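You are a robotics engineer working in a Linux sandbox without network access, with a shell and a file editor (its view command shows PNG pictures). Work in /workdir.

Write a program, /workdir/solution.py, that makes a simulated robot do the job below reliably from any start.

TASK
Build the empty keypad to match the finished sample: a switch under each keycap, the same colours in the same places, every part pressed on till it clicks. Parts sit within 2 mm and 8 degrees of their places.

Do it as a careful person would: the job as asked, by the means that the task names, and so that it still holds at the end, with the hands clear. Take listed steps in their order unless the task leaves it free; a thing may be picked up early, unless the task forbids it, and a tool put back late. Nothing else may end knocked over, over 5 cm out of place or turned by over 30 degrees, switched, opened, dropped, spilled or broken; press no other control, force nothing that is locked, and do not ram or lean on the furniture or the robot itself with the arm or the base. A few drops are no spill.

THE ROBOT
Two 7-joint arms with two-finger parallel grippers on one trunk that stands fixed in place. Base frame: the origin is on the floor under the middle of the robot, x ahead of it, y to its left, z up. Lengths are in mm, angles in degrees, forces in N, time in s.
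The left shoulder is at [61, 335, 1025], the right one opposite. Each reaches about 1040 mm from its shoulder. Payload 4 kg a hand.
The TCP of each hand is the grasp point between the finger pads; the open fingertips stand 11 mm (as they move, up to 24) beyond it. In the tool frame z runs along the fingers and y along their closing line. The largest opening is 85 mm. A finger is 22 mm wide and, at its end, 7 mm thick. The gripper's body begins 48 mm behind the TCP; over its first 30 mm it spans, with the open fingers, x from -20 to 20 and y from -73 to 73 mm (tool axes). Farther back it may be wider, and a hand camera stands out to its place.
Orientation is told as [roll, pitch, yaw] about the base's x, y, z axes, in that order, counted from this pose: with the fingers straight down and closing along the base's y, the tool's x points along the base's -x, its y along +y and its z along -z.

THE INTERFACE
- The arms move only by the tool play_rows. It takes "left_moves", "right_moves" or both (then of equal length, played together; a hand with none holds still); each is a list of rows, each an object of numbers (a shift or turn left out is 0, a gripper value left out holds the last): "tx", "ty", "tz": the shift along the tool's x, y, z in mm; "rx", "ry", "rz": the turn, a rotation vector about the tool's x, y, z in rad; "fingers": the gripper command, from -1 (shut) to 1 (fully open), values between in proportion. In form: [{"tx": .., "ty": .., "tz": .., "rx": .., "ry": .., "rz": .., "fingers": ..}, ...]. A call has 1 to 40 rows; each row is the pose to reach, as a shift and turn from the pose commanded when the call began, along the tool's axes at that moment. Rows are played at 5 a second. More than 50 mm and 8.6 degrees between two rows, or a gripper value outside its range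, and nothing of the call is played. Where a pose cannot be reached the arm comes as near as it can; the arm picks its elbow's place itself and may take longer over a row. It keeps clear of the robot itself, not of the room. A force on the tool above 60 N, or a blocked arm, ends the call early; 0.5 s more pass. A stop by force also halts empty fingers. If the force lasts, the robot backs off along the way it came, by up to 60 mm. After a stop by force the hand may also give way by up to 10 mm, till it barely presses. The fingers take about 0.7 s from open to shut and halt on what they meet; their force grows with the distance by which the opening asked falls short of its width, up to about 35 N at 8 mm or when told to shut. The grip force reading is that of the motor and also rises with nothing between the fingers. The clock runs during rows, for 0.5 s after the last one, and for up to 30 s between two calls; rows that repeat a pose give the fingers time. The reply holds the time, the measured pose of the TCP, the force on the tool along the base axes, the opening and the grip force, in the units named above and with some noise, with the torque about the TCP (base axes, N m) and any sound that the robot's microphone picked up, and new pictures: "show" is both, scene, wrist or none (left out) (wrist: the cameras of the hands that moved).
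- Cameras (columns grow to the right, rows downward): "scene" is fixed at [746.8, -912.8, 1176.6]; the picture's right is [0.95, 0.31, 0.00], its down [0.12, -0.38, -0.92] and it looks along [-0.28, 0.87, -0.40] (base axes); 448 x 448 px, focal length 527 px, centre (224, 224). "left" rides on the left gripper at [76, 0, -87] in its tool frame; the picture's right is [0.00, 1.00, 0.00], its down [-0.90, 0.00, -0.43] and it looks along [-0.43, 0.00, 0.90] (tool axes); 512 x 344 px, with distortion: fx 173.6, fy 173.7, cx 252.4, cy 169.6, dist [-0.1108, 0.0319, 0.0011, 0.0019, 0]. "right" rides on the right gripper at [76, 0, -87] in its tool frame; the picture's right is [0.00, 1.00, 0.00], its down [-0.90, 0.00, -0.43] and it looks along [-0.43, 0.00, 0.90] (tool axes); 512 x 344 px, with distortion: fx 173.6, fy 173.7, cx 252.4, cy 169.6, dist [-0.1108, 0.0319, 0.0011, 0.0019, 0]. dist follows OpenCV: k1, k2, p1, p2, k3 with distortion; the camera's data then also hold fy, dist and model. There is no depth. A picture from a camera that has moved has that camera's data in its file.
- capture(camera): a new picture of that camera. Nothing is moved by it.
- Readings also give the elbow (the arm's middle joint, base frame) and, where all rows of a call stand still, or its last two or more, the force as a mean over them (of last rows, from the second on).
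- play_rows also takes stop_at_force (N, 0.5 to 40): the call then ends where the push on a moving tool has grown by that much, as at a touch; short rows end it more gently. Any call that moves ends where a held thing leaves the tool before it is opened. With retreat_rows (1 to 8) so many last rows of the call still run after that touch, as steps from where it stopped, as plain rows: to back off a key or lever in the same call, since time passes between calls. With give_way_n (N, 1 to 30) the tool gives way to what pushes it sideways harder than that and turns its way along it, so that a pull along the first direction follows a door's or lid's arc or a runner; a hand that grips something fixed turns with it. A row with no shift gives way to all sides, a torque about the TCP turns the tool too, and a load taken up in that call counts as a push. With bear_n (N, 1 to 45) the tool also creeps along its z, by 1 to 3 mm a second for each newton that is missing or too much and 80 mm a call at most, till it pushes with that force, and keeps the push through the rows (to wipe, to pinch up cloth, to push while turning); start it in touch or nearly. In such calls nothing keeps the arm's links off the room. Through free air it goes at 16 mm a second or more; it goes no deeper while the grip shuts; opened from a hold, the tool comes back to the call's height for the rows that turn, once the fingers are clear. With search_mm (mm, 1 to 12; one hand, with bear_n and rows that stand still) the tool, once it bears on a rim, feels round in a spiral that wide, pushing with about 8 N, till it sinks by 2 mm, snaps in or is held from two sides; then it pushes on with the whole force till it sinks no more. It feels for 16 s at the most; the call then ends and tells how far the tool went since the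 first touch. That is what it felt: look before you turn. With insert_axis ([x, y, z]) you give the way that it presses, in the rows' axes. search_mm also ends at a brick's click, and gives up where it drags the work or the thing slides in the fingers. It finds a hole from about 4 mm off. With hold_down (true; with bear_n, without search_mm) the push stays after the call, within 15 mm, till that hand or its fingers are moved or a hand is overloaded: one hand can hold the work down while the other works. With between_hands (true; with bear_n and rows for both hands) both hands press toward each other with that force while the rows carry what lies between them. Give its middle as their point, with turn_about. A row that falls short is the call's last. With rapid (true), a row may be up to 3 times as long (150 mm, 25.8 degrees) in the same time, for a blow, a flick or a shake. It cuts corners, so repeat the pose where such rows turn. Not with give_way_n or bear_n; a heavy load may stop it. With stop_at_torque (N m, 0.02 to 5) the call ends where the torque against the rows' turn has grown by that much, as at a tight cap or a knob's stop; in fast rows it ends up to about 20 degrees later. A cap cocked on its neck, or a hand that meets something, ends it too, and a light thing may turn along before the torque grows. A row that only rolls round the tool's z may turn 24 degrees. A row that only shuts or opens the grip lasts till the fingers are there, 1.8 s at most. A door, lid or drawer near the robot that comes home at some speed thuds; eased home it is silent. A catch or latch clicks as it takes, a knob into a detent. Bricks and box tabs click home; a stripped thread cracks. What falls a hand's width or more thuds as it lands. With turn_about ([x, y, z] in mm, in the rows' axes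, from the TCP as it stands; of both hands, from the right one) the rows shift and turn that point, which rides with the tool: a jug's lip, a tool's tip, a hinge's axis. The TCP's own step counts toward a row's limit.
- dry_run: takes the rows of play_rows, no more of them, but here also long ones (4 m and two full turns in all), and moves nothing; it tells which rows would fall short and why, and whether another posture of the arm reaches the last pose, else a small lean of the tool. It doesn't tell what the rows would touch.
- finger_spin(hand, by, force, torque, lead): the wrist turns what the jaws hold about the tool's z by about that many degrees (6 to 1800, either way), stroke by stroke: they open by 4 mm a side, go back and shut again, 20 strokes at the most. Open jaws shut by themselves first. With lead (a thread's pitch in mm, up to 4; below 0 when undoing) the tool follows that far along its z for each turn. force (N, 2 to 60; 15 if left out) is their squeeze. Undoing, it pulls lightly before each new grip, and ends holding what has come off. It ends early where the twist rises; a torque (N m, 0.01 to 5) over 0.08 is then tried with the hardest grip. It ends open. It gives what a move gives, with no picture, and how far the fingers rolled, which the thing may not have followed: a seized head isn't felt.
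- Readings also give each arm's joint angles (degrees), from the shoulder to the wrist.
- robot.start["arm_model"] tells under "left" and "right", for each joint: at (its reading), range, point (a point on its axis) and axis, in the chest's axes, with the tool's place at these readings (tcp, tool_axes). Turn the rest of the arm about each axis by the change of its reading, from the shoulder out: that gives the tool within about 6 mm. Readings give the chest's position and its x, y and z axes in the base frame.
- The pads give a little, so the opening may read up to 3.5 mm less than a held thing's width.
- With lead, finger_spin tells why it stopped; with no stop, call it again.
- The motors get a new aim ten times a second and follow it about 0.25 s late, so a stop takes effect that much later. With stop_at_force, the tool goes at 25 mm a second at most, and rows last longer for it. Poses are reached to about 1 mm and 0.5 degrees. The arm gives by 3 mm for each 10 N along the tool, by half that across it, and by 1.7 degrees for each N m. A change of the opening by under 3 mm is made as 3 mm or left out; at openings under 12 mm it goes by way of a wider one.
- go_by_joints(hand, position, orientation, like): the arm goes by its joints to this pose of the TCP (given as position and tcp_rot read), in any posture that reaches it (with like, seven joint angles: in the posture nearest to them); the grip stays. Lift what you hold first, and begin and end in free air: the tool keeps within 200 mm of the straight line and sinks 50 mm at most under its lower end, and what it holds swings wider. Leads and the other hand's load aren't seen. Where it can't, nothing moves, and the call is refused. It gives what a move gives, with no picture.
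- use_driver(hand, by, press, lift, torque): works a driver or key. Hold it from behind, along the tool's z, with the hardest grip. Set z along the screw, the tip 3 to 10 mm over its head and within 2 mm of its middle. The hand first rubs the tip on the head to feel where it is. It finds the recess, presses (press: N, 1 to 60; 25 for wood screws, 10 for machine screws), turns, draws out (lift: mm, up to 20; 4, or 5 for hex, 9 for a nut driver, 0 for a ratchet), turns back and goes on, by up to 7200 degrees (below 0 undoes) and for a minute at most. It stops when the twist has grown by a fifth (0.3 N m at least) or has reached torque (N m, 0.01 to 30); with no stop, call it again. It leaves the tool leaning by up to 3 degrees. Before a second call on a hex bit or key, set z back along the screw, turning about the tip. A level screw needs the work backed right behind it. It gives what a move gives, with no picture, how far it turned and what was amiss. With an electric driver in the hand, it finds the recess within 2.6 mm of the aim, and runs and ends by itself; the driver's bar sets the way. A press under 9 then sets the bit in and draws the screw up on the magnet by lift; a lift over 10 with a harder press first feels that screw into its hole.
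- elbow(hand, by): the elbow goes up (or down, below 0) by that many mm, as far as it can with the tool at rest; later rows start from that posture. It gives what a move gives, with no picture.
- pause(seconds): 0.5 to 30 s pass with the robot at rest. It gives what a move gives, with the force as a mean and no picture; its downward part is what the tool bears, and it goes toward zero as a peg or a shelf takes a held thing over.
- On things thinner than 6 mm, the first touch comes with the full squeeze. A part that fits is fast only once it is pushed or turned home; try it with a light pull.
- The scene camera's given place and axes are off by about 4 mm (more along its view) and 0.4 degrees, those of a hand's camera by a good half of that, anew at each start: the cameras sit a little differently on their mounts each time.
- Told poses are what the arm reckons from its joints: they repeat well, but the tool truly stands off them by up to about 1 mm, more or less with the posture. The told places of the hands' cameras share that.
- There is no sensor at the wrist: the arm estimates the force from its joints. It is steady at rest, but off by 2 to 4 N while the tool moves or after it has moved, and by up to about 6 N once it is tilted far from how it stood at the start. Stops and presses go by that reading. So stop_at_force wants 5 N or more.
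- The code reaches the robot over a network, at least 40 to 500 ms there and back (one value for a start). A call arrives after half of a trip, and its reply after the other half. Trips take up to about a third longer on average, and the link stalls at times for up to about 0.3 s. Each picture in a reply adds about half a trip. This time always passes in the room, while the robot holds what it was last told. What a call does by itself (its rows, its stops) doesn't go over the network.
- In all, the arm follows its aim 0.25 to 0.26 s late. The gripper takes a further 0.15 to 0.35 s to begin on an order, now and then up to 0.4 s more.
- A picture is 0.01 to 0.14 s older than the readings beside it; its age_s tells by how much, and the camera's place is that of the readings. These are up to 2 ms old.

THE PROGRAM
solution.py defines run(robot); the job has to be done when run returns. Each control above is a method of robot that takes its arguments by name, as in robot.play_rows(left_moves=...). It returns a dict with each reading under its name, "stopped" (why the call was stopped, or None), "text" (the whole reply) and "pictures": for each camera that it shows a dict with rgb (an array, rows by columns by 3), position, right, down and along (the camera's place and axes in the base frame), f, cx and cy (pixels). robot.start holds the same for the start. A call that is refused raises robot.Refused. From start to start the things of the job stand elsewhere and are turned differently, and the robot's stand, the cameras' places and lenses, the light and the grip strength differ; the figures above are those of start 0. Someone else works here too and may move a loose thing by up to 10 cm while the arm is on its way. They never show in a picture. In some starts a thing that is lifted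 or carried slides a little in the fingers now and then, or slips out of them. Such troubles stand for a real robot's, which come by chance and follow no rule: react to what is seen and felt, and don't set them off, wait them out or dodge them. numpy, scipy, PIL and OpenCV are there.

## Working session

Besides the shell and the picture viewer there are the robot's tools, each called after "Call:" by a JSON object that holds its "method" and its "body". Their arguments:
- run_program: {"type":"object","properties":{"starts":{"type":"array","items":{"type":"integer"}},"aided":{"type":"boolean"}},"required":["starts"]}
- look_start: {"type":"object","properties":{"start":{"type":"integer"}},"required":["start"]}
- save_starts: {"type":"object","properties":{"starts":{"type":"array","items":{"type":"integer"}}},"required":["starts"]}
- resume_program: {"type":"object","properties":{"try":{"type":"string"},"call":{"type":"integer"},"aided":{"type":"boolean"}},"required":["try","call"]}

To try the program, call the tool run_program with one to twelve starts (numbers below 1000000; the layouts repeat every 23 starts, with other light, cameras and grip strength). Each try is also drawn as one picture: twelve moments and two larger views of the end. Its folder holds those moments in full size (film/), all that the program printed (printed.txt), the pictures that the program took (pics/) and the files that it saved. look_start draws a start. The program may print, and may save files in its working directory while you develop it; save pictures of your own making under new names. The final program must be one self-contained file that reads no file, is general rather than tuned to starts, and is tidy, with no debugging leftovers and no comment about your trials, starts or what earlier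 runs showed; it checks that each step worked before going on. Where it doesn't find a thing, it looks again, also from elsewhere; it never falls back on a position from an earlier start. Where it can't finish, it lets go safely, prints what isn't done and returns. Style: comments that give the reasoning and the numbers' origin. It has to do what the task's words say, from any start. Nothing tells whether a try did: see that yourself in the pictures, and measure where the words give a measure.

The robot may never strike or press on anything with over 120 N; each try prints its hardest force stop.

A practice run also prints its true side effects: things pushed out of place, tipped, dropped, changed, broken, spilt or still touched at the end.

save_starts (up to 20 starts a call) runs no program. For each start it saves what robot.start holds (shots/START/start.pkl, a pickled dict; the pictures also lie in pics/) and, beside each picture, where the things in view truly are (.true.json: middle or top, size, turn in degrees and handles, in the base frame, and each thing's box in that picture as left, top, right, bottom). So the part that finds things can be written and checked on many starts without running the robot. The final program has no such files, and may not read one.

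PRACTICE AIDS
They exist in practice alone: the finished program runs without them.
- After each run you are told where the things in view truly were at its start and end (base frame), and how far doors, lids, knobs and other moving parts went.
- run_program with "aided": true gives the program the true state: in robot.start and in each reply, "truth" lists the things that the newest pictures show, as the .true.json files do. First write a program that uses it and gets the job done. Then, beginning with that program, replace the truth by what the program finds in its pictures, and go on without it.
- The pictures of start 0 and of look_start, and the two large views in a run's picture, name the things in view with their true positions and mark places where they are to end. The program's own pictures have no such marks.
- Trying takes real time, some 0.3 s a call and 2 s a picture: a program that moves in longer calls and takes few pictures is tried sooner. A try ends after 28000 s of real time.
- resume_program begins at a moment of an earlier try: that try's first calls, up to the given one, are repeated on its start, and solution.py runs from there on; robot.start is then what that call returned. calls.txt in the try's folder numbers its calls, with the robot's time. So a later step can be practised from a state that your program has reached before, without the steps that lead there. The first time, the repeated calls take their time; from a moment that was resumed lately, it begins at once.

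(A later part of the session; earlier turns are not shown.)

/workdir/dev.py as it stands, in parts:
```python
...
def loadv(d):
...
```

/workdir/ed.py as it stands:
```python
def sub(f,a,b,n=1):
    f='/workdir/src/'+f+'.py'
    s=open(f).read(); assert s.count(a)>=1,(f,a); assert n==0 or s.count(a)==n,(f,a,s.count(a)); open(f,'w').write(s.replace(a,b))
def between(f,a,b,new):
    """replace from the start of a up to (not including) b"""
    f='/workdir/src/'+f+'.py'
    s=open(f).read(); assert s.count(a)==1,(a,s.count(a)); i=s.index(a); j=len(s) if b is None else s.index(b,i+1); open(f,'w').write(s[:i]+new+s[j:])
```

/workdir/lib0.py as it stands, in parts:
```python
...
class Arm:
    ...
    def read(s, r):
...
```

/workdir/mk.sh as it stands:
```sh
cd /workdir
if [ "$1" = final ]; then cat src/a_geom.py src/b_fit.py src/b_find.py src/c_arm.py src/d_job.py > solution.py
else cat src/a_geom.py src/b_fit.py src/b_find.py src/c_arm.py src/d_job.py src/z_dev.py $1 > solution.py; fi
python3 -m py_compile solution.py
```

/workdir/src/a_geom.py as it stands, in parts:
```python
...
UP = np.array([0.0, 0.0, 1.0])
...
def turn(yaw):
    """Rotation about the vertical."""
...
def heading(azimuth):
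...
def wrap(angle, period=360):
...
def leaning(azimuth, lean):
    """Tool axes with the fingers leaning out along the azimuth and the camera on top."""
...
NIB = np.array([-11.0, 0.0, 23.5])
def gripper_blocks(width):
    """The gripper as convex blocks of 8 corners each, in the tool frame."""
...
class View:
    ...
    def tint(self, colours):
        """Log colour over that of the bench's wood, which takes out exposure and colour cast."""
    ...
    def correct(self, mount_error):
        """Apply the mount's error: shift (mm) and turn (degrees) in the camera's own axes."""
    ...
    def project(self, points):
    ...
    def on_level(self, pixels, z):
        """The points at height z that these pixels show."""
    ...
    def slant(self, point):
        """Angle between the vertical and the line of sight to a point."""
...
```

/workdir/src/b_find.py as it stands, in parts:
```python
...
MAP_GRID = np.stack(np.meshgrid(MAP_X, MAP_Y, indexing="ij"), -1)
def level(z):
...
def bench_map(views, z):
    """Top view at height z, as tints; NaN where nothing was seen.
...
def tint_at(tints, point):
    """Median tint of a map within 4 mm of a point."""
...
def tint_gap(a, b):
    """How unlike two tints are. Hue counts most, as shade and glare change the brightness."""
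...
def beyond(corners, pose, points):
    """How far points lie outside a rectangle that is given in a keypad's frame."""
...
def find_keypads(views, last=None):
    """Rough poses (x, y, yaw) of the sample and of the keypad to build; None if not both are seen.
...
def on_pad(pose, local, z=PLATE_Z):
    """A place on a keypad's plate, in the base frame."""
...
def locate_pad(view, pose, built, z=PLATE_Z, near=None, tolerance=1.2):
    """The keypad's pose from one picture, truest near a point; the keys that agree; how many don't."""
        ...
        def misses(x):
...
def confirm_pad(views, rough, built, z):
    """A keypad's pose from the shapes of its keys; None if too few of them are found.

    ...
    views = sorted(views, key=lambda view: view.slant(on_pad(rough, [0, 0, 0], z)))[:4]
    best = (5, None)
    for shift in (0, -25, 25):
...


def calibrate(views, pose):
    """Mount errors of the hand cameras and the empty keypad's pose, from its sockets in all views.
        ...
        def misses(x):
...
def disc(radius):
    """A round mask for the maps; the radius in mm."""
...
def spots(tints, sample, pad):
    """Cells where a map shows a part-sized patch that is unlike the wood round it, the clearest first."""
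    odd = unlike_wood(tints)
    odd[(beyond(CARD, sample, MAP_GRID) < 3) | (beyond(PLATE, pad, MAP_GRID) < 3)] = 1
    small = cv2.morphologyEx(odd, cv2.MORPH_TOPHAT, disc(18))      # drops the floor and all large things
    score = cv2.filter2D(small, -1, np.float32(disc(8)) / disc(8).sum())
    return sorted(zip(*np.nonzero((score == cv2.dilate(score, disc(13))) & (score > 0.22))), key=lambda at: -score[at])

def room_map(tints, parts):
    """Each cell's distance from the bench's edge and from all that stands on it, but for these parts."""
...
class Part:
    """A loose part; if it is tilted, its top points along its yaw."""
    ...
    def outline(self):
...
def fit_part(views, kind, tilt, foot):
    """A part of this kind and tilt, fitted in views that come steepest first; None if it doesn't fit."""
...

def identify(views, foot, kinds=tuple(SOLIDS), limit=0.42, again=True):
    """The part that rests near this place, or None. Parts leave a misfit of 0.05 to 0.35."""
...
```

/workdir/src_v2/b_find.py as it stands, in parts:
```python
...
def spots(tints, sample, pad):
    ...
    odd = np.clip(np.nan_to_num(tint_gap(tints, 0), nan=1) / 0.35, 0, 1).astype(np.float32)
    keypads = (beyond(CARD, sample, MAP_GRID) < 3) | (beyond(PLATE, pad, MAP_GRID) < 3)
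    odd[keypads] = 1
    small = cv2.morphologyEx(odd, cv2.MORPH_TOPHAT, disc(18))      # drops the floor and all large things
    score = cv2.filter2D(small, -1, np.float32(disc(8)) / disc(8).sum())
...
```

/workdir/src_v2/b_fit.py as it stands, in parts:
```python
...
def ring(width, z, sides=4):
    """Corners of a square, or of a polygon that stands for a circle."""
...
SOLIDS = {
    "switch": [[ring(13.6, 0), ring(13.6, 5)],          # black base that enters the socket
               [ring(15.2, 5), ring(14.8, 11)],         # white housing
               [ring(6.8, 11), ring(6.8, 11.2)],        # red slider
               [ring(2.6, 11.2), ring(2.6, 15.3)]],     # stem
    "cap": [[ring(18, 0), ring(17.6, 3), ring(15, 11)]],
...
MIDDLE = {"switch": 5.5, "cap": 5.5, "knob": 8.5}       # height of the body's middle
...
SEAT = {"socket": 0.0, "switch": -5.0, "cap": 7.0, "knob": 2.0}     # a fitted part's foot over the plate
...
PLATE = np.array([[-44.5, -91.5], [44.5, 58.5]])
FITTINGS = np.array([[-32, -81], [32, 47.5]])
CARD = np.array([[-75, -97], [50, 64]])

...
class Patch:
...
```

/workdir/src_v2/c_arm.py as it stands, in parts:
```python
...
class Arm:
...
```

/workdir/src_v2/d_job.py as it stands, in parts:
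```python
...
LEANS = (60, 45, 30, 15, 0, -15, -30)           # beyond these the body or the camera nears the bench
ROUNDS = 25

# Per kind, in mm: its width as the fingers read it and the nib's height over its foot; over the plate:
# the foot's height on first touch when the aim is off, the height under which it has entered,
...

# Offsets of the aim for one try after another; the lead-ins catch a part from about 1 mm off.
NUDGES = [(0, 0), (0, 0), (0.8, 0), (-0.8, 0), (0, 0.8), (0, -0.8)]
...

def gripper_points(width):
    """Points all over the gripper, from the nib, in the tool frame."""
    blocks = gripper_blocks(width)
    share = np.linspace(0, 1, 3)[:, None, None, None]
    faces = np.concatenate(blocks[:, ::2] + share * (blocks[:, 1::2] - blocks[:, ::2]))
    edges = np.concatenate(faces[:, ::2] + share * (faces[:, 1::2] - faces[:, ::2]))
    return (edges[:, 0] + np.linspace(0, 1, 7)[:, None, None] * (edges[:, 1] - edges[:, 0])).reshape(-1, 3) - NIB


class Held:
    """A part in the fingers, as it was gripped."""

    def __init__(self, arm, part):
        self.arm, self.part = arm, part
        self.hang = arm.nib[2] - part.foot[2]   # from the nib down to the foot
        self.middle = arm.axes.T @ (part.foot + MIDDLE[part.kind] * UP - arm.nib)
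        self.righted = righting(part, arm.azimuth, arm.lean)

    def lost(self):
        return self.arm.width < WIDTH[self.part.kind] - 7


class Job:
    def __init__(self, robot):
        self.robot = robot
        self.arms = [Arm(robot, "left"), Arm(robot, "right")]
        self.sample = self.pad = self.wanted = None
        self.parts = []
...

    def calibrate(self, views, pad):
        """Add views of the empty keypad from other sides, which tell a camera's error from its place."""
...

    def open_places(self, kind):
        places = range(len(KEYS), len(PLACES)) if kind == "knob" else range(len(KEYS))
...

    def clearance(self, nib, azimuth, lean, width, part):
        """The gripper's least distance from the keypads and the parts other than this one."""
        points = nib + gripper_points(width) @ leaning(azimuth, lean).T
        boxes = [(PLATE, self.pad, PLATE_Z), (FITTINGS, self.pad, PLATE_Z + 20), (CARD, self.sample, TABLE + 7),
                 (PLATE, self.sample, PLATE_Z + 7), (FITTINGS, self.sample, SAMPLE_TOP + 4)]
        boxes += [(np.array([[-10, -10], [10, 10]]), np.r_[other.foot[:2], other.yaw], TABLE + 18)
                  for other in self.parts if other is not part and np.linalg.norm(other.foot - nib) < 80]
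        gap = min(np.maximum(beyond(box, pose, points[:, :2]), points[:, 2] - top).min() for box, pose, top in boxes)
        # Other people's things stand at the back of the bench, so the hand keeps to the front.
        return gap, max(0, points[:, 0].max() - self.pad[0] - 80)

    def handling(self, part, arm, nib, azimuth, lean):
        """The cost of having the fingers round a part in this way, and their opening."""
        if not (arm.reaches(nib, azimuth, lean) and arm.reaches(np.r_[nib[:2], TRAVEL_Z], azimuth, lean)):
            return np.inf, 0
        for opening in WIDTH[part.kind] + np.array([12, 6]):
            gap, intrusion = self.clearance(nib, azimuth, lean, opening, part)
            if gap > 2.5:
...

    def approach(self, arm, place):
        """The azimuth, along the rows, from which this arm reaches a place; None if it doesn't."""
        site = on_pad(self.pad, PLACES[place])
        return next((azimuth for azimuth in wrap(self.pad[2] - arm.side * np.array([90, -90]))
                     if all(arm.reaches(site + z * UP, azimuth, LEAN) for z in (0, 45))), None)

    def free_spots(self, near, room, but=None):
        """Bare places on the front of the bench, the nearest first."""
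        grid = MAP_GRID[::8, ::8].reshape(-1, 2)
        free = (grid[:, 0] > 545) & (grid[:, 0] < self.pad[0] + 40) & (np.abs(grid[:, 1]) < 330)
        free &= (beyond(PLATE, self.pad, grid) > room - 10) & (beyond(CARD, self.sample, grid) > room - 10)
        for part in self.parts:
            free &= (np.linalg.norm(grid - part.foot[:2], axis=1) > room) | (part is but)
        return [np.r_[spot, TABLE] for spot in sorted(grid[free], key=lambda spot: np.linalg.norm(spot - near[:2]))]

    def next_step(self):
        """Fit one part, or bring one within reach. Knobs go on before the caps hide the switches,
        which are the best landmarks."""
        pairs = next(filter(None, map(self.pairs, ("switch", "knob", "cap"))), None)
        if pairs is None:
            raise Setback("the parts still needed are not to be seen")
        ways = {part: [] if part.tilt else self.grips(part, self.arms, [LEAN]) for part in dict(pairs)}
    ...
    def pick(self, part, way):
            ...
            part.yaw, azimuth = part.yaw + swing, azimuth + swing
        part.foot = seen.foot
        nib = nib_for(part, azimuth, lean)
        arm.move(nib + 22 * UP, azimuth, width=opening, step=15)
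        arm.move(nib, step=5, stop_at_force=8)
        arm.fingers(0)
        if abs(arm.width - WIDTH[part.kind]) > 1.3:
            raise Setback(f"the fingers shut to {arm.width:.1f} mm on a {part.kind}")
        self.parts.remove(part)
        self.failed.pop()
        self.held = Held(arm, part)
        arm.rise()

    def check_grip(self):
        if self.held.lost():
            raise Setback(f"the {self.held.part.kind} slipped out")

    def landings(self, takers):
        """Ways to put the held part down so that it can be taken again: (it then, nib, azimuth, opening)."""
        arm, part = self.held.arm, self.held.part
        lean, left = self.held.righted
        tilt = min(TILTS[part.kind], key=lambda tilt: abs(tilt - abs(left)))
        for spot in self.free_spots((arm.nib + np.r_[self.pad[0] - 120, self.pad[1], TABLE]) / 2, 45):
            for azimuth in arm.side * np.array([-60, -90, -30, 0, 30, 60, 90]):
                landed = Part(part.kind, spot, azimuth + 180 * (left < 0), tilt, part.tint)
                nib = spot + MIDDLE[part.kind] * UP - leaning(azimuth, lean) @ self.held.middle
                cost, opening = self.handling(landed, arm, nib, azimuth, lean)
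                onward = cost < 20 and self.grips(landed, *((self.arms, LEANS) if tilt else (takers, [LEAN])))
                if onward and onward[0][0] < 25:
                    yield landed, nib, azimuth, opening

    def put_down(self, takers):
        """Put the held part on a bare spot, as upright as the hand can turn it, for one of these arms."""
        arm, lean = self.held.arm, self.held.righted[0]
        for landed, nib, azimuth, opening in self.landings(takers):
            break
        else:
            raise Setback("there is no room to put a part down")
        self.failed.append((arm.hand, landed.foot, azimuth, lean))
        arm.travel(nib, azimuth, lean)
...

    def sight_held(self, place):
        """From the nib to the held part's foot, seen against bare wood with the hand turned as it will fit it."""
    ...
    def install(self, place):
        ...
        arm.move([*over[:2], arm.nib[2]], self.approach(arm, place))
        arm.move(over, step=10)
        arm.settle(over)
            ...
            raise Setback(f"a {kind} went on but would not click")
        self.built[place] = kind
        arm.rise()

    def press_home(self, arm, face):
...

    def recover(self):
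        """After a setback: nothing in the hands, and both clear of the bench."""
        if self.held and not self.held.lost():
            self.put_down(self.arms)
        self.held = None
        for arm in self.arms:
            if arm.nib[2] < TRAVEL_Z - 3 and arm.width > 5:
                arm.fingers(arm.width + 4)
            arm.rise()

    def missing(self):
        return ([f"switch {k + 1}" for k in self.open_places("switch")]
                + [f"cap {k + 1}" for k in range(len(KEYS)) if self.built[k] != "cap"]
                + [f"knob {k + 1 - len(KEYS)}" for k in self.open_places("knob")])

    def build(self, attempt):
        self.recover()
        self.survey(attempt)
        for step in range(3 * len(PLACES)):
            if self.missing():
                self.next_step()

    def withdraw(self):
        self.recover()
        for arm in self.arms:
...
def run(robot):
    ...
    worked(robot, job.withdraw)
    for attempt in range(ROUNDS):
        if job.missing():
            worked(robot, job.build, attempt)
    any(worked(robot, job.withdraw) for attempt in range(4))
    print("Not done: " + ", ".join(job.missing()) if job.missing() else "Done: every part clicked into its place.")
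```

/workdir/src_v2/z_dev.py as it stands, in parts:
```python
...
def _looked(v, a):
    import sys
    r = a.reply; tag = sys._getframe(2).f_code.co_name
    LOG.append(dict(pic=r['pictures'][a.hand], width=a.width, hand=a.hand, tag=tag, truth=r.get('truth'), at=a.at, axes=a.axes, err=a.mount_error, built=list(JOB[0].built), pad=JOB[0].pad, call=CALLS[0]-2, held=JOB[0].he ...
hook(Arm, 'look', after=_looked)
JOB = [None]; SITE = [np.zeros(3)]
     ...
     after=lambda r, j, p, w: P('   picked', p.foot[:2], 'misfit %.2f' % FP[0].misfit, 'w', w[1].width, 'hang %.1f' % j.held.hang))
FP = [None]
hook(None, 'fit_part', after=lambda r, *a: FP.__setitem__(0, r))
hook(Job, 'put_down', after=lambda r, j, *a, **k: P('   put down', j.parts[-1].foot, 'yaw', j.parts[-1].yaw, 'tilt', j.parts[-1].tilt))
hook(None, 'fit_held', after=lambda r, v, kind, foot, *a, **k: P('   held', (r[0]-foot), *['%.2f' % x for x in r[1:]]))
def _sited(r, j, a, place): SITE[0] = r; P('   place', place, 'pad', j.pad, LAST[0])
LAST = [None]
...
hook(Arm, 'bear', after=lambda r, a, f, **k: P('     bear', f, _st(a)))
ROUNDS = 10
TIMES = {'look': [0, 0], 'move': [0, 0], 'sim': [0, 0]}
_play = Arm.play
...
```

```bash
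cd /workdir; export OMP_NUM_THREADS=1; cat > e1.py <<'E'
from ed import *
between('b_find','def identify(',None,'''def identify(views, foot, shapes, limit, again=True):
    """The part of one of these shapes that rests near this place, or None."""
    views = [view for view in sorted(views, key=lambda view: view.slant(foot))
             if view.slant(foot) < 55 and Patch(view, ring(22, 5) + foot, 4).seen > 0.9][:5]
    found = []
    for kind, tilt in sorted(shapes, key=lambda shape: shape[1] % 180):
        if not views or (tilt % 180 and any(part.misfit < 0.12 for part in found)):
            break
        found += filter(None, [fit_part(views if tilt % 180 else views[:3], kind, tilt, foot)])
    part = min(found, key=lambda part: part.misfit, default=None)
    if part and again and part.misfit > 0.2 and np.linalg.norm(part.foot - foot) > 3:
        return identify(views, part.foot, shapes, limit, again=False)
    return part if part and part.misfit + 0.1 * (len(views) == 1) < limit else None


def find_parts(views, cells, room):
    """The parts at these cells of the map, the best fits first; room is the first look's, or None.

    Upright parts leave a misfit of up to 0.28, a lying knob up to 0.43; other things 0.35 or more
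    as an upright part, but less as a tipped one. So that is sought only where the bench was bare."""
    parts, tried = [], []
    for cell in cells:
        foot = level(TABLE)[cell]
        if all(np.linalg.norm(foot - other) > 10 for other in tried):
            new = room is not None and room[cell] > 3
            shapes, limit = (SHAPES, 0.46) if new else ([(kind, 0) for kind in SOLIDS], 0.34)
            parts += filter(None, [identify(views, foot, shapes, limit)])
            tried.append(foot)
    parts.sort(key=lambda part: part.misfit)
    return [part for k, part in enumerate(parts)
            if all(np.linalg.norm(part.foot - other.foot) > 10 for other in parts[:k])]


def change(then, now, moves, known):
    """Per pixel, from 0 to 1: whether it shows something new; NaN on the known parts.

    then and now are views from one place; moves are the keypads' poses then and now."""
    points = now.on_level(np.indices(now.rgb.shape[1::-1]).T, PLATE_Z)
    references = [then.sample(then.tint(then.rgb), on_pad(before, (points - on_pad(after, 0 * UP)) @ turn(after[2])))
                  for before, after in moves]
    gaps = [tint_gap(now.tint(now.rgb), reference) for reference in [0] + references]      # wood isn't new
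    mask = np.zeros(now.rgb.shape[:2], np.uint8)
    for part in known:
        cv2.fillConvexPoly(mask, cv2.convexHull(np.int32(now.project(part.outline()).clip(-999, 999).round())), 1)
    mask = cv2.dilate(mask, np.ones((3, 3), np.uint8))
    return np.where(mask, np.nan, np.clip(np.min(gaps, 0) / 0.25, 0, 1)).astype(np.float32)


def find_stray(views, changes):
    """The middle of a new part-sized thing: the point that looks changed from all sides. Or None."""
    best = (0.4, None)
    for z in TABLE + np.arange(6, 56, 3):
        layers = np.array([view.sample(image, level(z)) for view, image in zip(views, changes)])
        changed, seen = (cv2.filter2D(np.float32(total), -1, np.float32(disc(7)) / disc(7).sum())
                         for total in (np.nansum(layers, 0), np.isfinite(layers).sum(0)))
        score = changed / (seen + 1)            # what one view alone shows may be a shadow
        cell = np.unravel_index(score.argmax(), score.shape)
        if score[cell] > best[0]:
            best = (score[cell], level(z)[cell])
    return best[1]
''')
sub('b_find','best = (5, None)','best = (4, None)')
sub('b_fit','FITTINGS = np.array([[-32, -81], [32, 47.5]])\n','')

# ---- job
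between('d_job','ROUNDS = 25','# Per kind','''PATIENCE = 10                                   # rounds in a row that may pass without a part being fitted

''')
sub('d_job','''# Offsets of the aim''','''# Width and height over the plate of what stands at a place, for keeping the fingers clear of it.
BULK = {"switch": (15, 10.5), "cap": (16, 18), "knob": (20, 19), "shaft": (6, 15)}

# Offsets of the aim''')
between('d_job','def gripper_points(','class Job:','''def gripper_points(width):
    """Points all over the gripper, from the nib, in the tool frame."""
    blocks = gripper_blocks(width)
    for count in (3, 6, 10):                    # fill in between the corners along y, x and z
        share = np.linspace(0, 1, count)[:, None, None, None]
        blocks = np.concatenate(blocks[:, ::2] + share * (blocks[:, 1::2] - blocks[:, ::2]))
    return blocks[:, 0] - NIB


def square(width):
    return np.array([[-width, -width], [width, width]]) / 2


class Held:
    """A part in the fingers, as it was gripped."""

    def __init__(self, arm, part):
        self.arm, self.part = arm, part
        self.hang = arm.nib[2] - part.foot[2]   # from the nib down to the foot
        self.middle = arm.axes.T @ (part.foot + MIDDLE[part.kind] * UP - arm.nib)
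        self.righted = righting(part, arm.azimuth, arm.lean)


''')
between('d_job','        self.sample = self.pad = self.wanted = None','    def calibrate(self, views, pad):','''        self.sample = self.pad = None           # the keypads' poses
        self.wanted = None                      # the tint at each place of the sample
        self.first = None                       # the first look: its tour, its views, the keypads' poses
        self.room = None                        # see room_map
        self.parts = []
        self.built = [None] * len(PLACES)       # the last part that clicked in at each place
        self.held = None
        self.failed = []                        # grips: (hand, foot, azimuth, lean)
        self.misses = [0] * len(PLACES)
        self.refused = []                       # (place, tint): went on there, but wouldn't click

    def needed(self, kind):
        """The places that still lack a part of this kind."""
        places = range(len(KEYS), len(PLACES)) if kind == "knob" else range(len(KEYS))
        return [k for k in places if self.built[k] not in (kind, "cap")]

    def missing(self):
        return [f"the {kind} at place {k + 1}" for kind in SOLIDS for k in self.needed(kind)]

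    # ------------------------------------------------------------------------ looking

    def use(self, arm):
        for other in self.arms:
            if other is not arm:
                other.rest()

    def picture_bench(self, tour):
        """Each hand's views of its half of the bench; three tours look from slightly different places."""
        dx, dy, z = [(0, 0, 85), (-25, 55, 100), (15, -45, 75)][tour % 3]
        views = {}
        for arm in self.arms:
            self.use(arm)
            views[arm.hand] = []
            for x, y in ((510, 400), (510, 230), (510, 60), (665, 60), (665, 230), (665, 400)):
                arm.travel([x + dx, (y + dy) * arm.side], 0, 15, width=85, z=TABLE + z)
                views[arm.hand].append(arm.look())
        return views

    def survey(self, tour):
        """Find the keypads and the loose parts anew."""
        by_hand = self.picture_bench(tour)
        views = sum(by_hand.values(), [])
        poses = find_keypads(views, None if self.first is None else [self.sample, self.pad])
        if poses is None:
            raise Setback("the two keypads are not to be seen")
        if self.first is None:
            self.calibrate(by_hand, poses[1])
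            poses = find_keypads(views, [poses[0], self.pad]) or poses
        sample = confirm_pad(views, poses[0], ["cap"] * len(KEYS), SAMPLE_Z)
        pad = confirm_pad(views, poses[1], self.built, PLATE_Z)
        if sample is None or pad is None:
            raise Setback("the keypads' keys are not seen well enough")
        self.sample, self.pad = sample, pad
        if self.first is None:
            colours = bench_map(views, SAMPLE_TOP)
            self.wanted = [tint_at(colours, place) for place in on_pad(sample, PLACES)]
        tints = bench_map(views, TABLE + 11)
        found = find_parts(views, spots(tints, sample, pad), self.room)
        self.parts = [part for kind in SOLIDS for part in self.match([p for p in found if p.kind == kind], kind)]
        if self.first is None:
            self.first, self.room = (tour, views, (sample, pad)), room_map(tints, self.parts)

    def match(self, parts, kind):
        """Those of the parts that the open places need. Matching all at once settles near colours."""
        places = self.needed(kind)
        if kind == "switch":
            for part in parts:
                part.places = places
            return parts[:len(places)]
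        gaps = np.array([tint_gap(part.tint, self.wanted[place]) + part.misfit / 4
                         + sum(k == place and tint_gap(part.tint, tint) < 0.1 for k, tint in self.refused) / 5
                         for part in parts for place in places]).reshape(len(parts), len(places))
        for i, j in zip(*linear_sum_assignment(np.minimum(gaps, 0.8))):
            if gaps[i, j] < 0.8:
                parts[i].places = [places[j]]
        return [part for part in parts if part.places]

    def seek_stray(self):
        """Where a part lies that has fallen on or against something; None if none is seen.

        There its shape is hard to fit, but it shows when the first pictures are taken again."""
        tour, first_views, first_poses = self.first
        views = sum(self.picture_bench(tour).values(), [])
        known = list(self.parts)
        for kind, site in zip(self.built, on_pad(self.pad, PLACES)):
            for fitted in ("switch", "cap") if kind == "cap" else filter(None, [kind]):
                known.append(Part(fitted, site + SEAT[fitted] * UP, self.pad[2]))
        moves = list(zip(first_poses, (self.sample, self.pad)))
        return find_stray(views, [change(then, now, moves, known) for then, now in zip(first_views, views)])

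''')
between('d_job','    def open_places(','    def handling(','''    def clearance(self, nib, azimuth, lean, width, part):
        """The gripper's least distance from the keypads and the parts other than this one."""
        points = nib + gripper_points(width) @ leaning(azimuth, lean).T
        boxes = [(PLATE, self.pad, PLATE_Z), (CARD, self.sample, TABLE + 7), (PLATE, self.sample, SAMPLE_Z + 1)]
        boxes += [(square(20), np.r_[other.foot[:2], other.yaw], TABLE + 18)
                  for other in self.parts if other is not part and np.linalg.norm(other.foot - nib) < 80]
        on_keypad = self.built[:len(KEYS)] + [kind or "shaft" for kind in self.built[len(KEYS):]]
        on_sample = ["cap"] * len(KEYS) + ["knob"] * len(SHAFTS)
        for pose, z, kinds in ((self.pad, PLATE_Z, on_keypad), (self.sample, SAMPLE_Z + 1, on_sample)):
            boxes += [(square(BULK[kind][0]), np.r_[site[:2], pose[2]], z + BULK[kind][1])
                      for kind, site in zip(kinds, on_pad(pose, PLACES)) if kind and np.linalg.norm(site - nib) < 90]
        low = points[points[:, 2] < max(nib[2], SAMPLE_TOP) + 12]
        gap = min(np.maximum(beyond(box, pose, low[:, :2]), low[:, 2] - top).min() for box, pose, top in boxes)
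        # Other people's things stand at the back of the bench, so the hand keeps to the front.
        return gap, max(0, points[:, 0].max() - self.pad[0] - 80)

''')
between('d_job','    def approach(','    def next_step(','''    def approach(self, arm, place):
        """The hand comes along the rows: its azimuth less the keypad's yaw; None if it doesn't reach."""
        site = on_pad(self.pad, PLACES[place])
        return next((quarter for quarter in (-90 * arm.side, 90 * arm.side)
                     if all(arm.reaches(site + z * UP, wrap(self.pad[2] + quarter), LEAN) for z in (0, 45))), None)

    def free_spots(self, near, room):
        """Bare places on the bench, no farther back than the keypad; the nearest first."""
        grid = MAP_GRID[::8, ::8][self.room[::8, ::8] > room - 10]
        free = (grid[:, 0] < self.pad[0] + 40) & (np.abs(grid[:, 1]) < 330)
        free &= (beyond(PLATE, self.pad, grid) > room - 10) & (beyond(CARD, self.sample, grid) > room - 10)
        for part in self.parts:
            free &= np.linalg.norm(grid - part.foot[:2], axis=1) > room
        return [np.r_[spot, TABLE] for spot in sorted(grid[free], key=lambda spot: np.linalg.norm(spot - near[:2]))]

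    def pairs(self, kind):
        """Which loose part of this kind may go to which place now."""
        return [(part, place) for part in self.parts if part.kind == kind for place in part.places
                if self.built[place] == ("switch" if kind == "cap" else None)]

''')
between('d_job','        part.foot = seen.foot\n','    def landings(','''        part.foot = seen.foot
        self.grasp(part, arm, azimuth, opening, tolerance=1.3)
        self.parts.remove(part)
        self.failed.pop()
        arm.rise()

    def grasp(self, part, arm, azimuth, opening, tolerance):
        nib = nib_for(part, azimuth, arm.lean)
        arm.move(nib + 22 * UP, azimuth, width=opening, step=15)
        arm.move(nib, step=5, stop_at_force=8)
        arm.fingers(0)
        if abs(arm.width - WIDTH[part.kind]) > tolerance:
            raise Setback(f"the fingers shut to {arm.width:.1f} mm on a {part.kind}")
        self.held = Held(arm, part)

    def retrieve(self, middle):
        """Lift a stray part into the open. It is gripped like the largest part, a knob,
        as low as the fingers can shut without touching a keypad."""
        stray = Part("knob", np.r_[middle[:2], max(TABLE - 2, middle[2] - 9)])
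        for lift in range(7):
            for cost, arm, azimuth, lean, opening in self.grips(stray, self.arms, LEANS[:4]):
                nib = nib_for(stray, azimuth, lean)
                if cost < 400 and all(self.clearance(nib, azimuth, lean, width, stray)[0] > 0.7
                                      for width in (opening, 16, 2)):
                    self.use(arm)
                    self.failed.append((arm.hand, stray.foot, azimuth, lean))
                    arm.travel(nib, azimuth, lean, width=opening, z=max(TRAVEL_Z, nib[2] + 25))
                    self.grasp(stray, arm, azimuth, opening, tolerance=12)
                    arm.move(arm.nib + 15 * UP, step=5)
                    self.put_down(self.arms)
                    raise Setback("a stray part has been put in the open")
            stray.foot[2] += 2

    def check_grip(self):
        if self.held.arm.width < 8:             # no part is thinner than 11 mm
            raise Setback(f"the {self.held.part.kind} slipped")

''')
sub('d_job','tilt, part.tint)\n','tilt, part.tint, places=part.places)\n')
between('d_job','    def sight_held(','        arm.move(over, step=10)','''    def sight_held(self, site, azimuth):
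        """From the nib to the held part's foot, seen against bare wood with the hand turned as it will fit it."""
        arm, part = self.held.arm, self.held.part
        for spot in self.free_spots(site, 36):
            if arm.reaches(np.r_[spot[:2], TRAVEL_Z], azimuth, LEAN):
                arm.travel(spot, azimuth, LEAN)
                view = arm.look()
                self.check_grip()
                return fit_held(view, part.kind, arm.nib - self.held.hang * UP, turn(azimuth))[0] - arm.nib
        raise Setback("there is no bare spot to look at a held part")

    def sight_place(self, arm, place, azimuth):
        """Where a place is now: the keypad is loose. The picture is taken from just behind it,
        so that it shares the errors of the camera and the arm with that of the held part."""
        site = on_pad(self.pad, PLACES[place])
        for behind in (26, 60):
            arm.travel(site - behind * heading(azimuth), azimuth, LEAN)
            pose, agreed, others = locate_pad(arm.look(), self.pad, self.built, near=site)
            if len(agreed) >= 2 and others <= len(agreed) / 3:
                self.pad = pose
                return on_pad(pose, PLACES[place])
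        raise Setback("the keypad is not where it was")

    def install(self, place):
        arm, part, hang = self.held.arm, self.held.part, self.held.hang
        kind, clicks, quarter = part.kind, arm.clicks, self.approach(arm, place)
        to_foot = self.sight_held(on_pad(self.pad, PLACES[place]), wrap(self.pad[2] + quarter))
        site = self.sight_place(arm, place, arm.azimuth)
        over = site + [*NUDGES[self.misses[place] % len(NUDGES)], RIM[kind] + 4] - to_foot
        arm.move([*over[:2], arm.nib[2]], wrap(self.pad[2] + quarter))
''')
sub('d_job','''        self.built[place] = kind
        arm.rise()
''','''        self.built[place] = kind
        arm.move([*arm.nib[:2], TRAVEL_Z], width=WIDTH[kind] + 7, step=15)
''')
between('d_job','    def recover(self):','    def withdraw(','''    def recover(self):
        """After a setback: nothing in the hands, and both clear of the bench."""
        if self.held:
            self.held.arm.fingers(0)
            if self.held.arm.width > 2:
                self.put_down(self.arms)
        self.held = None
        for arm in self.arms:
            if arm.nib[2] < TRAVEL_Z - 3 and arm.width > 5:
                arm.fingers(arm.width + 4)
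            arm.rise()

    def build(self, tour):
        self.recover()
        self.survey(tour)
        if len(self.parts) < len(self.missing()) and tour > self.first[0]:
            middle = self.seek_stray()
            if middle is not None:
                self.retrieve(middle)
        for step in range(3 * len(PLACES)):
            if self.missing():
                self.next_step()

''')
between('d_job','    for attempt in range(ROUNDS):','    any(worked(','''    tour = idle = 0
    while job.missing() and idle < PATIENCE:
        before = job.missing()
        worked(robot, job.build, tour)
        tour, idle = tour + 1, idle + 1 if job.missing() == before else 0
''')
sub('z_dev','ROUNDS = 10\n','PATIENCE = 6\n')
sub('z_dev',"tag = sys._getframe(2).f_code.co_name\n","tag = sys._getframe(2).f_code.co_name\n    if tag == 'picture_bench': tag = sys._getframe(3).f_code.co_name\n")
sub('z_dev',"def _sited(r, j, a, place):","def _sited(r, j, a, place, az):")
sub('z_dev',"FP = [None]\n","""hook(Job, 'seek_stray', after=lambda r, j: (P('STRAY', r, 'pic', len(LOG)), LOG[-1].update(parts=[dict(vars(p)) for p in j.parts])))
hook(Job, 'grasp', before=lambda j, p, a, az, op, tolerance: tolerance > 5 and P('   rough', p.foot, a.hand, az, a.lean, op), after=lambda r, j, p, a, az, op, tolerance: tolerance > 5 and P('   got', a.width))
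FP = [None]
""")
E
python3 e1.py && sh mk.sh && echo ok; grep -n "on_level\|\.lost\|but=" src/*.py | cut -c1-120
```

```text
ok
src/a_geom.py:104:    def on_level(self, pixels, z):
src/b_find.py:283:    points = now.on_level(np.indices(now.rgb.shape[1::-1]).T, PLATE_Z)
```

```bash
cd /workdir; export OMP_NUM_THREADS=1; cat >> dev.py <<'E'
for f in ('c_arm','d_job'): exec(open(f'/workdir/src/{f}.py').read())
def tours(d):
    V=loadv('runs/'+d); err={v.hand:v.rec['err'] for v in V[20:]}
    for v in V: v.correct(err.get(v.hand,v.rec['err']))
    A=[v for v in V if v.tag in ('survey','seek_stray')]; return [A[k:k+12] for k in range(0,len(A),12)]
def fakejob(S0):
    j=Job.__new__(Job); j.built=[None]*10; j.refused=[]; j.failed=[]
    s,p=find_keypads(S0); j.sample=confirm_pad(S0,s,['cap']*8,SAMPLE_Z); j.pad=confirm_pad(S0,p,j.built,PLATE_Z)
    c=bench_map(S0,SAMPLE_TOP); j.wanted=[tint_at(c,q) for q in on_pad(j.sample,PLACES)]
    j.room=None; t=refind(j,S0); j.room=room_map(t,j.parts); j.first=(0,S0,(j.sample,j.pad)); return j
def refind(j,S):
    t=bench_map(S,TABLE+11); j.found=find_parts(S,spots(t,j.sample,j.pad),j.room)
    j.parts=[part for kind in SOLIDS for part in j.match([p for p in j.found if p.kind==kind],kind)]; return t
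def show(j): return ' '.join('%s%s%d(%.0f,%.0f %.2f)'%('' if p in j.parts else '*',p.kind[0],p.tilt,*p.foot[:2],p.misfit) for p in j.found if p.misfit>0.17 or p.tilt or p not in j.parts)+' n=%d/%d'%(len(j.parts),len(j.missing()))
E
cat > t_a.py <<'E'
from dev import *
from multiprocessing import Pool
def work(a):
    d,idx=a; T=tours(d); t0=time.process_time(); j=fakejob(T[0]); out=['%s first cpu %.0f '%(d,time.process_time()-t0)+show(j)]
    for i in idx:
        S=T[i]; j.built=S[0].rec['built']; t0=time.process_time()
        s,p=find_keypads(S,[j.sample,j.pad]); j.sample=confirm_pad(S,s,['cap']*8,SAMPLE_Z); j.pad=confirm_pad(S,p,j.built,PLATE_Z)
        refind(j,S); out.append('  %d cpu %.0f '%(i,time.process_time()-t0)+show(j))
        if i%3==0:
            j.picture_bench=lambda tour:{'a':S}; t0=time.process_time()
            out.append('     stray %s cpu %.0f'%(j.seek_stray(),time.process_time()-t0))
            j.parts=[p for p in j.parts if not p.tilt]; out.append('     stray w/o tipped %s'%j.seek_stray())
    return '\n'.join(out)
with Pool(2) as P: print('\n'.join(P.map(work,[('017_start6',(1,3,6,7)),('014_start1',(3,4)),('017_start5',()),('017_start7',(1,))],1)))
E
time python3 t_a.py
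```

```text
017_start6 first cpu 28 k0(655,89 0.21) k0(674,209 0.27) n=18/18
  1 cpu 64 s90(807,226 0.08) k0(655,90 0.26) k0(674,209 0.26) n=18/18
  3 cpu 38 k90(569,-135 0.43) n=9/9
     stray [766.5 -17.  756. ] cpu 5
     stray w/o tipped [ 570. -134.  768.]
  6 cpu 34 k90(567,-136 0.44) n=1/1
     stray [769.5 -18.5 756. ] cpu 4
     stray w/o tipped [ 570. -134.  768.]
  7 cpu 50 *c104(567,-136 0.40) n=0/1
014_start1 first cpu 36 k0(571,20 0.22) n=18/18
  3 cpu 77 s90(628,-71 0.11) k0(571,20 0.21) *k90(862,-126 0.30) *c180(683,-365 0.35) *c180(667,-225 0.39) n=10/10
     stray None cpu 5
     stray w/o tipped [628.5 -72.5 756. ]
  4 cpu 81 s90(627,-71 0.11) k0(571,20 0.20) *c180(682,-364 0.36) n=10/10
017_start5 first cpu 36 s0(539,111 0.18) k0(626,62 0.23) k0(666,180 0.25) n=18/18
017_start7 first cpu 23 k0(628,180 0.24) k0(784,126 0.24) n=18/18
  1 cpu 83 *c0(713,-162 0.40) n=4/4
real	5m42.303s
user	9m36.274s
sys	0m1.870s
```

```bash
cd /workdir; export OMP_NUM_THREADS=1; cat > t_b.py <<'E'
from dev import *
import dev
T=tours('017_start6'); j=fakejob(T[0]); S=T[6]; j.built=S[0].rec['built']; j.pad=confirm_pad(S,S[0].rec['pad'],j.built,PLATE_Z); j.parts=[]
C=[]; _c=dev.change
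dev.change=lambda *a:(C.append(_c(*a)),C[-1])[1]
j.picture_bench=lambda t:{'a':S}; print(j.seek_stray())
ims=[]
for k in (3,9,10,2):
    v=S[k]; c=v.project(on_pad(j.pad,[0,-30,0])).astype(int).clip(90,[420,250]); w=np.s_[c[1]-60:c[1]+60,c[0]-90:c[0]+90]
    ch=np.dstack([np.nan_to_num(C[k])*255]*3); ch[np.isnan(C[k])]=(0,0,120)
    ims+=[cv2.resize(x[w].astype(np.uint8),None,fx=2.5,fy=2.5,interpolation=cv2.INTER_CUBIC) for x in (T[0][k].rgb,v.rgb,ch)]
sheet(ims,3,'v/a.png')
E
python3 t_b.py
```

```text
[ 570. -134.  768.]
```

View /workdir/v/a.png

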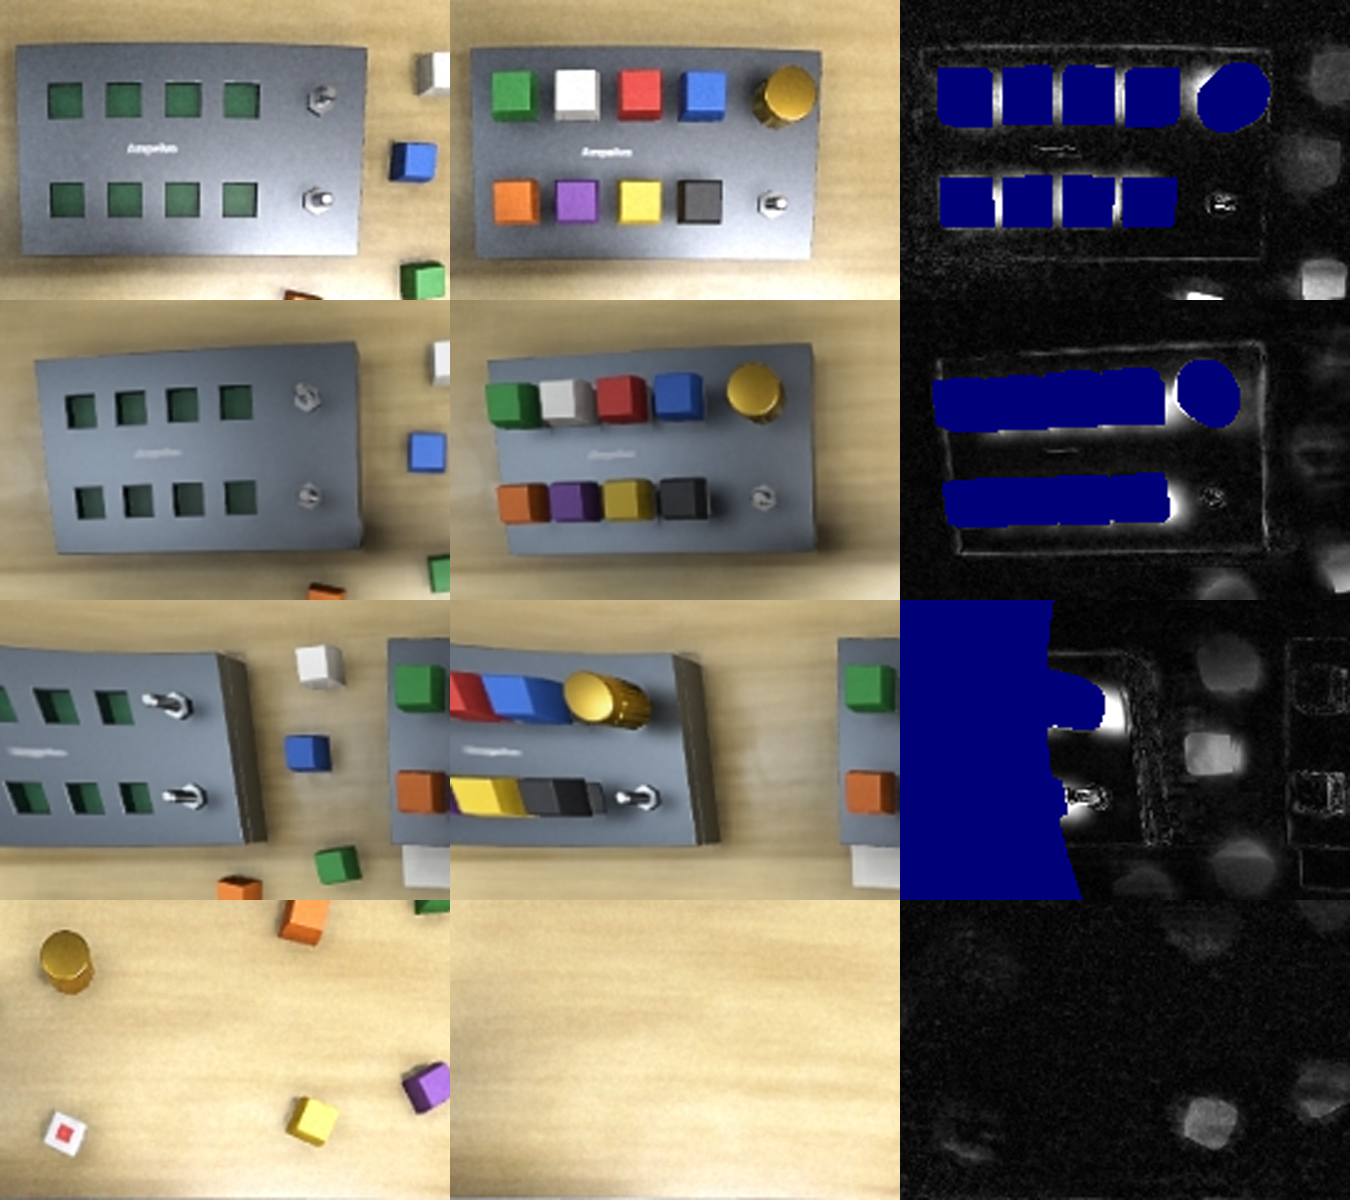

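```bash
cd /workdir; export OMP_NUM_THREADS=1; cat > e2.py <<'E'
from ed import *
sub('b_find','''    odd[(beyond(CARD, sample, MAP_GRID) < 3) | (beyond(PLATE, pad, MAP_GRID) < 3)] = 1
''','''    keypads = (beyond(CARD, sample, MAP_GRID) < 3) | (beyond(PLATE, pad, MAP_GRID) < 3)
    odd[keypads] = 1
''')
sub('b_find','''    small = cv2.morphologyEx(odd, cv2.MORPH_TOPHAT, disc(18))      # drops the floor and all large things
''','''    small = cv2.morphologyEx(odd, cv2.MORPH_TOPHAT, disc(18)) * ~keypads    # drops all large things
''')
sub('b_find','def find_parts(views, cells, room):','def find_parts(views, cells, kinds, room):')
sub('b_find','''            new = room is not None and room[cell] > 3
            shapes, limit = (SHAPES, 0.46) if new else ([(kind, 0) for kind in SOLIDS], 0.34)
            parts += filter(None, [identify(views, foot, shapes, limit)])
''','''            bare = room is not None and room[cell] > 6
            shapes = [(kind, tilt) for kind, tilt in SHAPES if kind in kinds and (bare or not tilt)]
            parts += filter(None, [identify(views, foot, shapes, 0.46 if bare else 0.34)])
''')
sub('d_job','spots(tints, sample, pad), self.room)','spots(tints, sample, pad), list(filter(self.needed, SOLIDS)), self.room)')
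sub('b_find','''    mask = cv2.dilate(mask, np.ones((3, 3), np.uint8))
    return np.where(mask, np.nan, np.clip(np.min(gaps, 0) / 0.25, 0, 1)).astype(np.float32)
''','''    new = np.clip((np.min(gaps, 0) - 0.1) / 0.15, 0, 1)         # shadows make gaps of up to 0.2
    return np.where(cv2.dilate(mask, np.ones((3, 3), np.uint8)), np.nan, new).astype(np.float32)
''')
sub('b_find','def find_stray(views, changes):','def find_stray(views, changes, keypads):')
sub('b_find','''        cell = np.unravel_index(score.argmax(), score.shape)
        if score[cell] > best[0]:''','''        for pose, top in zip(keypads, (SAMPLE_Z, PLATE_Z)):
            score[(beyond(PLATE, pose, MAP_GRID) < 0) & (z < top + 4)] = 0
        cell = np.unravel_index(score.argmax(), score.shape)
        if score[cell] > best[0]:''')
sub('d_job','''        moves = list(zip(first_poses, (self.sample, self.pad)))
        return find_stray(views, [change(then, now, moves, known) for then, now in zip(first_views, views)])
''','''        poses = (self.sample, self.pad)
        changes = [change(then, now, zip(first_poses, poses), known) for then, now in zip(first_views, views)]
        return find_stray(views, changes, poses)
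''')
sub('d_job','max(TABLE - 2, middle[2] - 9)','max(TABLE - 2, middle[2] - 18)')
sub('d_job','for lift in range(7):','for lift in range(10):')
E
python3 e2.py; sed -i "s/spots(t,j.sample,j.pad),j.room)/spots(t,j.sample,j.pad),list(filter(j.needed,SOLIDS)),j.room)/" dev.py
cat > x_drop.py <<'E'

# experiment: let go of parts over the keypads, to try the recovery
DROP_AT = [2, 6, 8, 13, 17]
_install = Job.install
def install(job, place):
    n = 18 - len(job.missing())
    if n in DROP_AT:
        DROP_AT.remove(n)
        rng = np.random.default_rng(int(abs(job.first[2][0][1]) * 1000) + n)
        arm = job.held.arm; az = wrap(job.pad[2] + job.approach(arm, place))
        for k in range(200):
            pose = job.sample if rng.random() < 0.2 else job.pad
            t = on_pad(pose, [rng.uniform(-45, 35), rng.uniform(-85, 55), 0]); t[2] = TRAVEL_Z
            lean = rng.choice([15, 30, 45, 60]); d = heading(rng.uniform(0, 360))
            if arm.reaches(t, az, lean) and arm.reaches(t - 25 * d, az, lean) and arm.reaches(t + 25 * d, az, lean): break
        arm.travel(t - 15 * d, az, lean)
        P('DROP', job.held.part.kind, t, 'lean', lean, 'call', CALLS[0] - 2)
        arm.move(t + 15 * d, width=40, step=15)
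        job.held = None
        raise Setback('test drop')
    _install(job, place)
Job.install = install
E
sh mk.sh x_drop.py
```

```text
(no output)
```

Call:
{"method": "run_program", "body": {"starts": [23,26], "aided": true}}

```text
start 23: the program ran to its end; ended at 2560 s after 1501 calls; force stops 0; side effects: none; picture: runs/018_start23/film.png
truly, at the start (base frame, mm): key switch middle [663.0, 186.0, 758.0], turned 126.0 degrees; key switch middle [625.0, 62.0, 758.0], turned -24.0 degrees; key switch middle [604.0, 228.0, 758.0], turned -166.0 degrees; key switch middle [567.0, -84.0, 758.0], turned 75.0 degrees; key switch middle [738.0, 256.0, 758.0], turned 34.0 degrees; key switch middle [726.0, 128.0, 758.0], turned -101.0 degrees; key switch middle [679.0, 103.0, 758.0], turned 58.0 degrees; key switch middle [669.0, 241.0, 758.0], turned -128.0 degrees; green keycap middle [534.0, -291.0, 756.0], turned 92.0 degrees; white keycap middle [536.0, -133.0, 756.0], turned -171.0 degrees; red keycap middle [516.0, -86.0, 756.0], turned -87.0 degrees; blue keycap middle [592.0, -124.0, 756.0], turned -180.0 degrees; orange keycap middle [712.0, -430.0, 756.0], turned -83.0 degrees; purple keycap middle [581.0, -234.0, 756.0], turned 27.0 degrees; yellow keycap middle [565.0, 74.0, 756.0], turned -60.0 degrees; black keycap middle [562.0, -359.0, 756.0], turned -24.0 degrees
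truly, at the end (base frame, mm): key switch middle [678.0, -81.0, 771.0], turned 90.0 degrees; key switch middle [720.0, -31.0, 771.0], turned 0.0 degrees; key switch middle [720.0, -56.0, 771.0], turned -90.0 degrees; key switch middle [678.0, -31.0, 771.0], turned 91.0 degrees; key switch middle [719.0, -6.0, 771.0], turned 0.0 degrees; key switch middle [678.0, -56.0, 771.0], turned 0.0 degrees; key switch middle [720.0, -81.0, 771.0], turned 90.0 degrees; green keycap middle [719.0, -6.0, 780.0], turned 90.0 degrees; white keycap middle [720.0, -31.0, 780.0], turned -180.0 degrees; red keycap middle [720.0, -56.0, 780.0], turned -89.0 degrees; blue keycap middle [720.0, -81.0, 780.0], turned -180.0 degrees; orange keycap middle [677.0, -6.0, 780.0], turned 91.0 degrees; purple keycap middle [678.0, -31.0, 780.0], turned -179.0 degrees; yellow keycap middle [601.0, -52.0, 756.0], turned -43.0 degrees; black keycap middle [678.0, -81.0, 780.0], turned 2.0 degrees; gold knob middle [720.0, -114.0, 779.0], turned -74.0 degrees
Setback: test drop
Setback: a tipped switch has been turned, and may have fallen either way
Setback: test drop
Setback: a stray part has been put in the open
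Setback: the left hand didn't get to [599. -10. 812.]: stopped in row 24 (left hand): the held thing left the tool; the commanded pose is now the measured one
Setback: a tipped switch has been turned, and may have fallen either way
Setback: a tipped switch has been turned, and may have fallen either way
Setback: test drop
Setback: the fingers shut to 0.0 mm on a knob
Setback: a cap is no longer where it was
Setback: test drop
Setback: the parts or places left are out of reach
Setback: the parts or places left are out of reach
Setback: a tipped cap has been turned, and may have fallen either way
Setback: a cap is no longer where it was
Setback: test drop
Setback: a stray part has been put in the open
Setback: a tipped cap has been turned, and may have fallen either way
Not done: the cap at place 6

start 26: the program ran to its end; ended at 2905 s after 1602 calls; force stops 0; side effects: none; picture: runs/018_start26/film.png
truly, at the start (base frame, mm): key switch middle [691.0, 147.0, 758.0], turned 114.0 degrees; key switch middle [794.0, 146.0, 758.0], turned -43.0 degrees; key switch middle [625.0, 220.0, 758.0], turned -61.0 degrees; key switch middle [732.0, 394.0, 758.0], turned -75.0 degrees; key switch middle [639.0, 159.0, 758.0], turned -69.0 degrees; key switch middle [641.0, 289.0, 758.0], turned -147.0 degrees; key switch middle [724.0, 196.0, 758.0], turned -159.0 degrees; key switch middle [650.0, 324.0, 758.0], turned 80.0 degrees; green keycap middle [667.0, -9.0, 756.0], turned -120.0 degrees; white keycap middle [643.0, 59.0, 756.0], turned 30.0 degrees; red keycap middle [632.0, -267.0, 756.0], turned -136.0 degrees; blue keycap middle [664.0, -121.0, 756.0], turned -167.0 degrees; orange keycap middle [581.0, -259.0, 756.0], turned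 -108.0 degrees; purple keycap middle [738.0, -124.0, 756.0], turned 140.0 degrees; yellow keycap middle [581.0, -125.0, 756.0], turned -46.0 degrees; black keycap middle [610.0, -191.0, 756.0], turned -101.0 degrees
truly, at the end (base frame, mm): key switch middle [730.0, -9.0, 771.0], turned -91.0 degrees; green keycap middle [772.0, 41.0, 780.0], turned -90.0 degrees; white keycap middle [772.0, 16.0, 780.0], turned 90.0 degrees; red keycap middle [772.0, -9.0, 780.0], turned -90.0 degrees; blue keycap middle [771.0, -34.0, 780.0], turned -91.0 degrees; orange keycap middle [730.0, 41.0, 780.0], turned -91.0 degrees; purple keycap middle [730.0, 16.0, 780.0], turned -180.0 degrees; yellow keycap middle [556.0, -103.0, 759.0], turned -108.0 degrees; black keycap middle [729.0, -34.0, 780.0], turned -90.0 degrees; gold knob middle [771.0, -67.0, 779.0], turned 58.0 degrees; silver knob middle [729.0, -67.0, 779.0], turned -30.0 degrees; sample keypad middle [731.0, -247.0, 771.0], turned -83.0 degrees
Setback: test drop
Setback: test drop
Setback: a tipped switch has been turned, and may have fallen either way
Setback: a tipped switch has been turned, and may have fallen either way
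Setback: a tipped switch has been turned, and may have fallen either way
Setback: the fingers shut to 0.0 mm on a switch
Setback: a tipped switch has been turned, and may have fallen either way
Setback: a tipped switch has been turned, and may have fallen either way
Setback: test drop
Setback: a stray part has been put in the open
Setback: a tipped knob has been turned, and may have fallen either way
Setback: a tipped knob has been turned, and may have fallen either way
Setback: test drop
Setback: a cap is no longer where it was
Setback: the fingers shut to 0.0 mm on a knob
Setback: the right hand didn't get to [747. -13. 812.]: stopped in row 4 (right hand): the held thing left the tool; the commanded pose is now the measured one
Setback: a stray part has been put in the open
Setback: a tipped cap has been turned, and may have fallen either way
Setback: a tipped cap has been turned, and may have fallen either way
Setback: test drop
Not done: the cap at place 6
```

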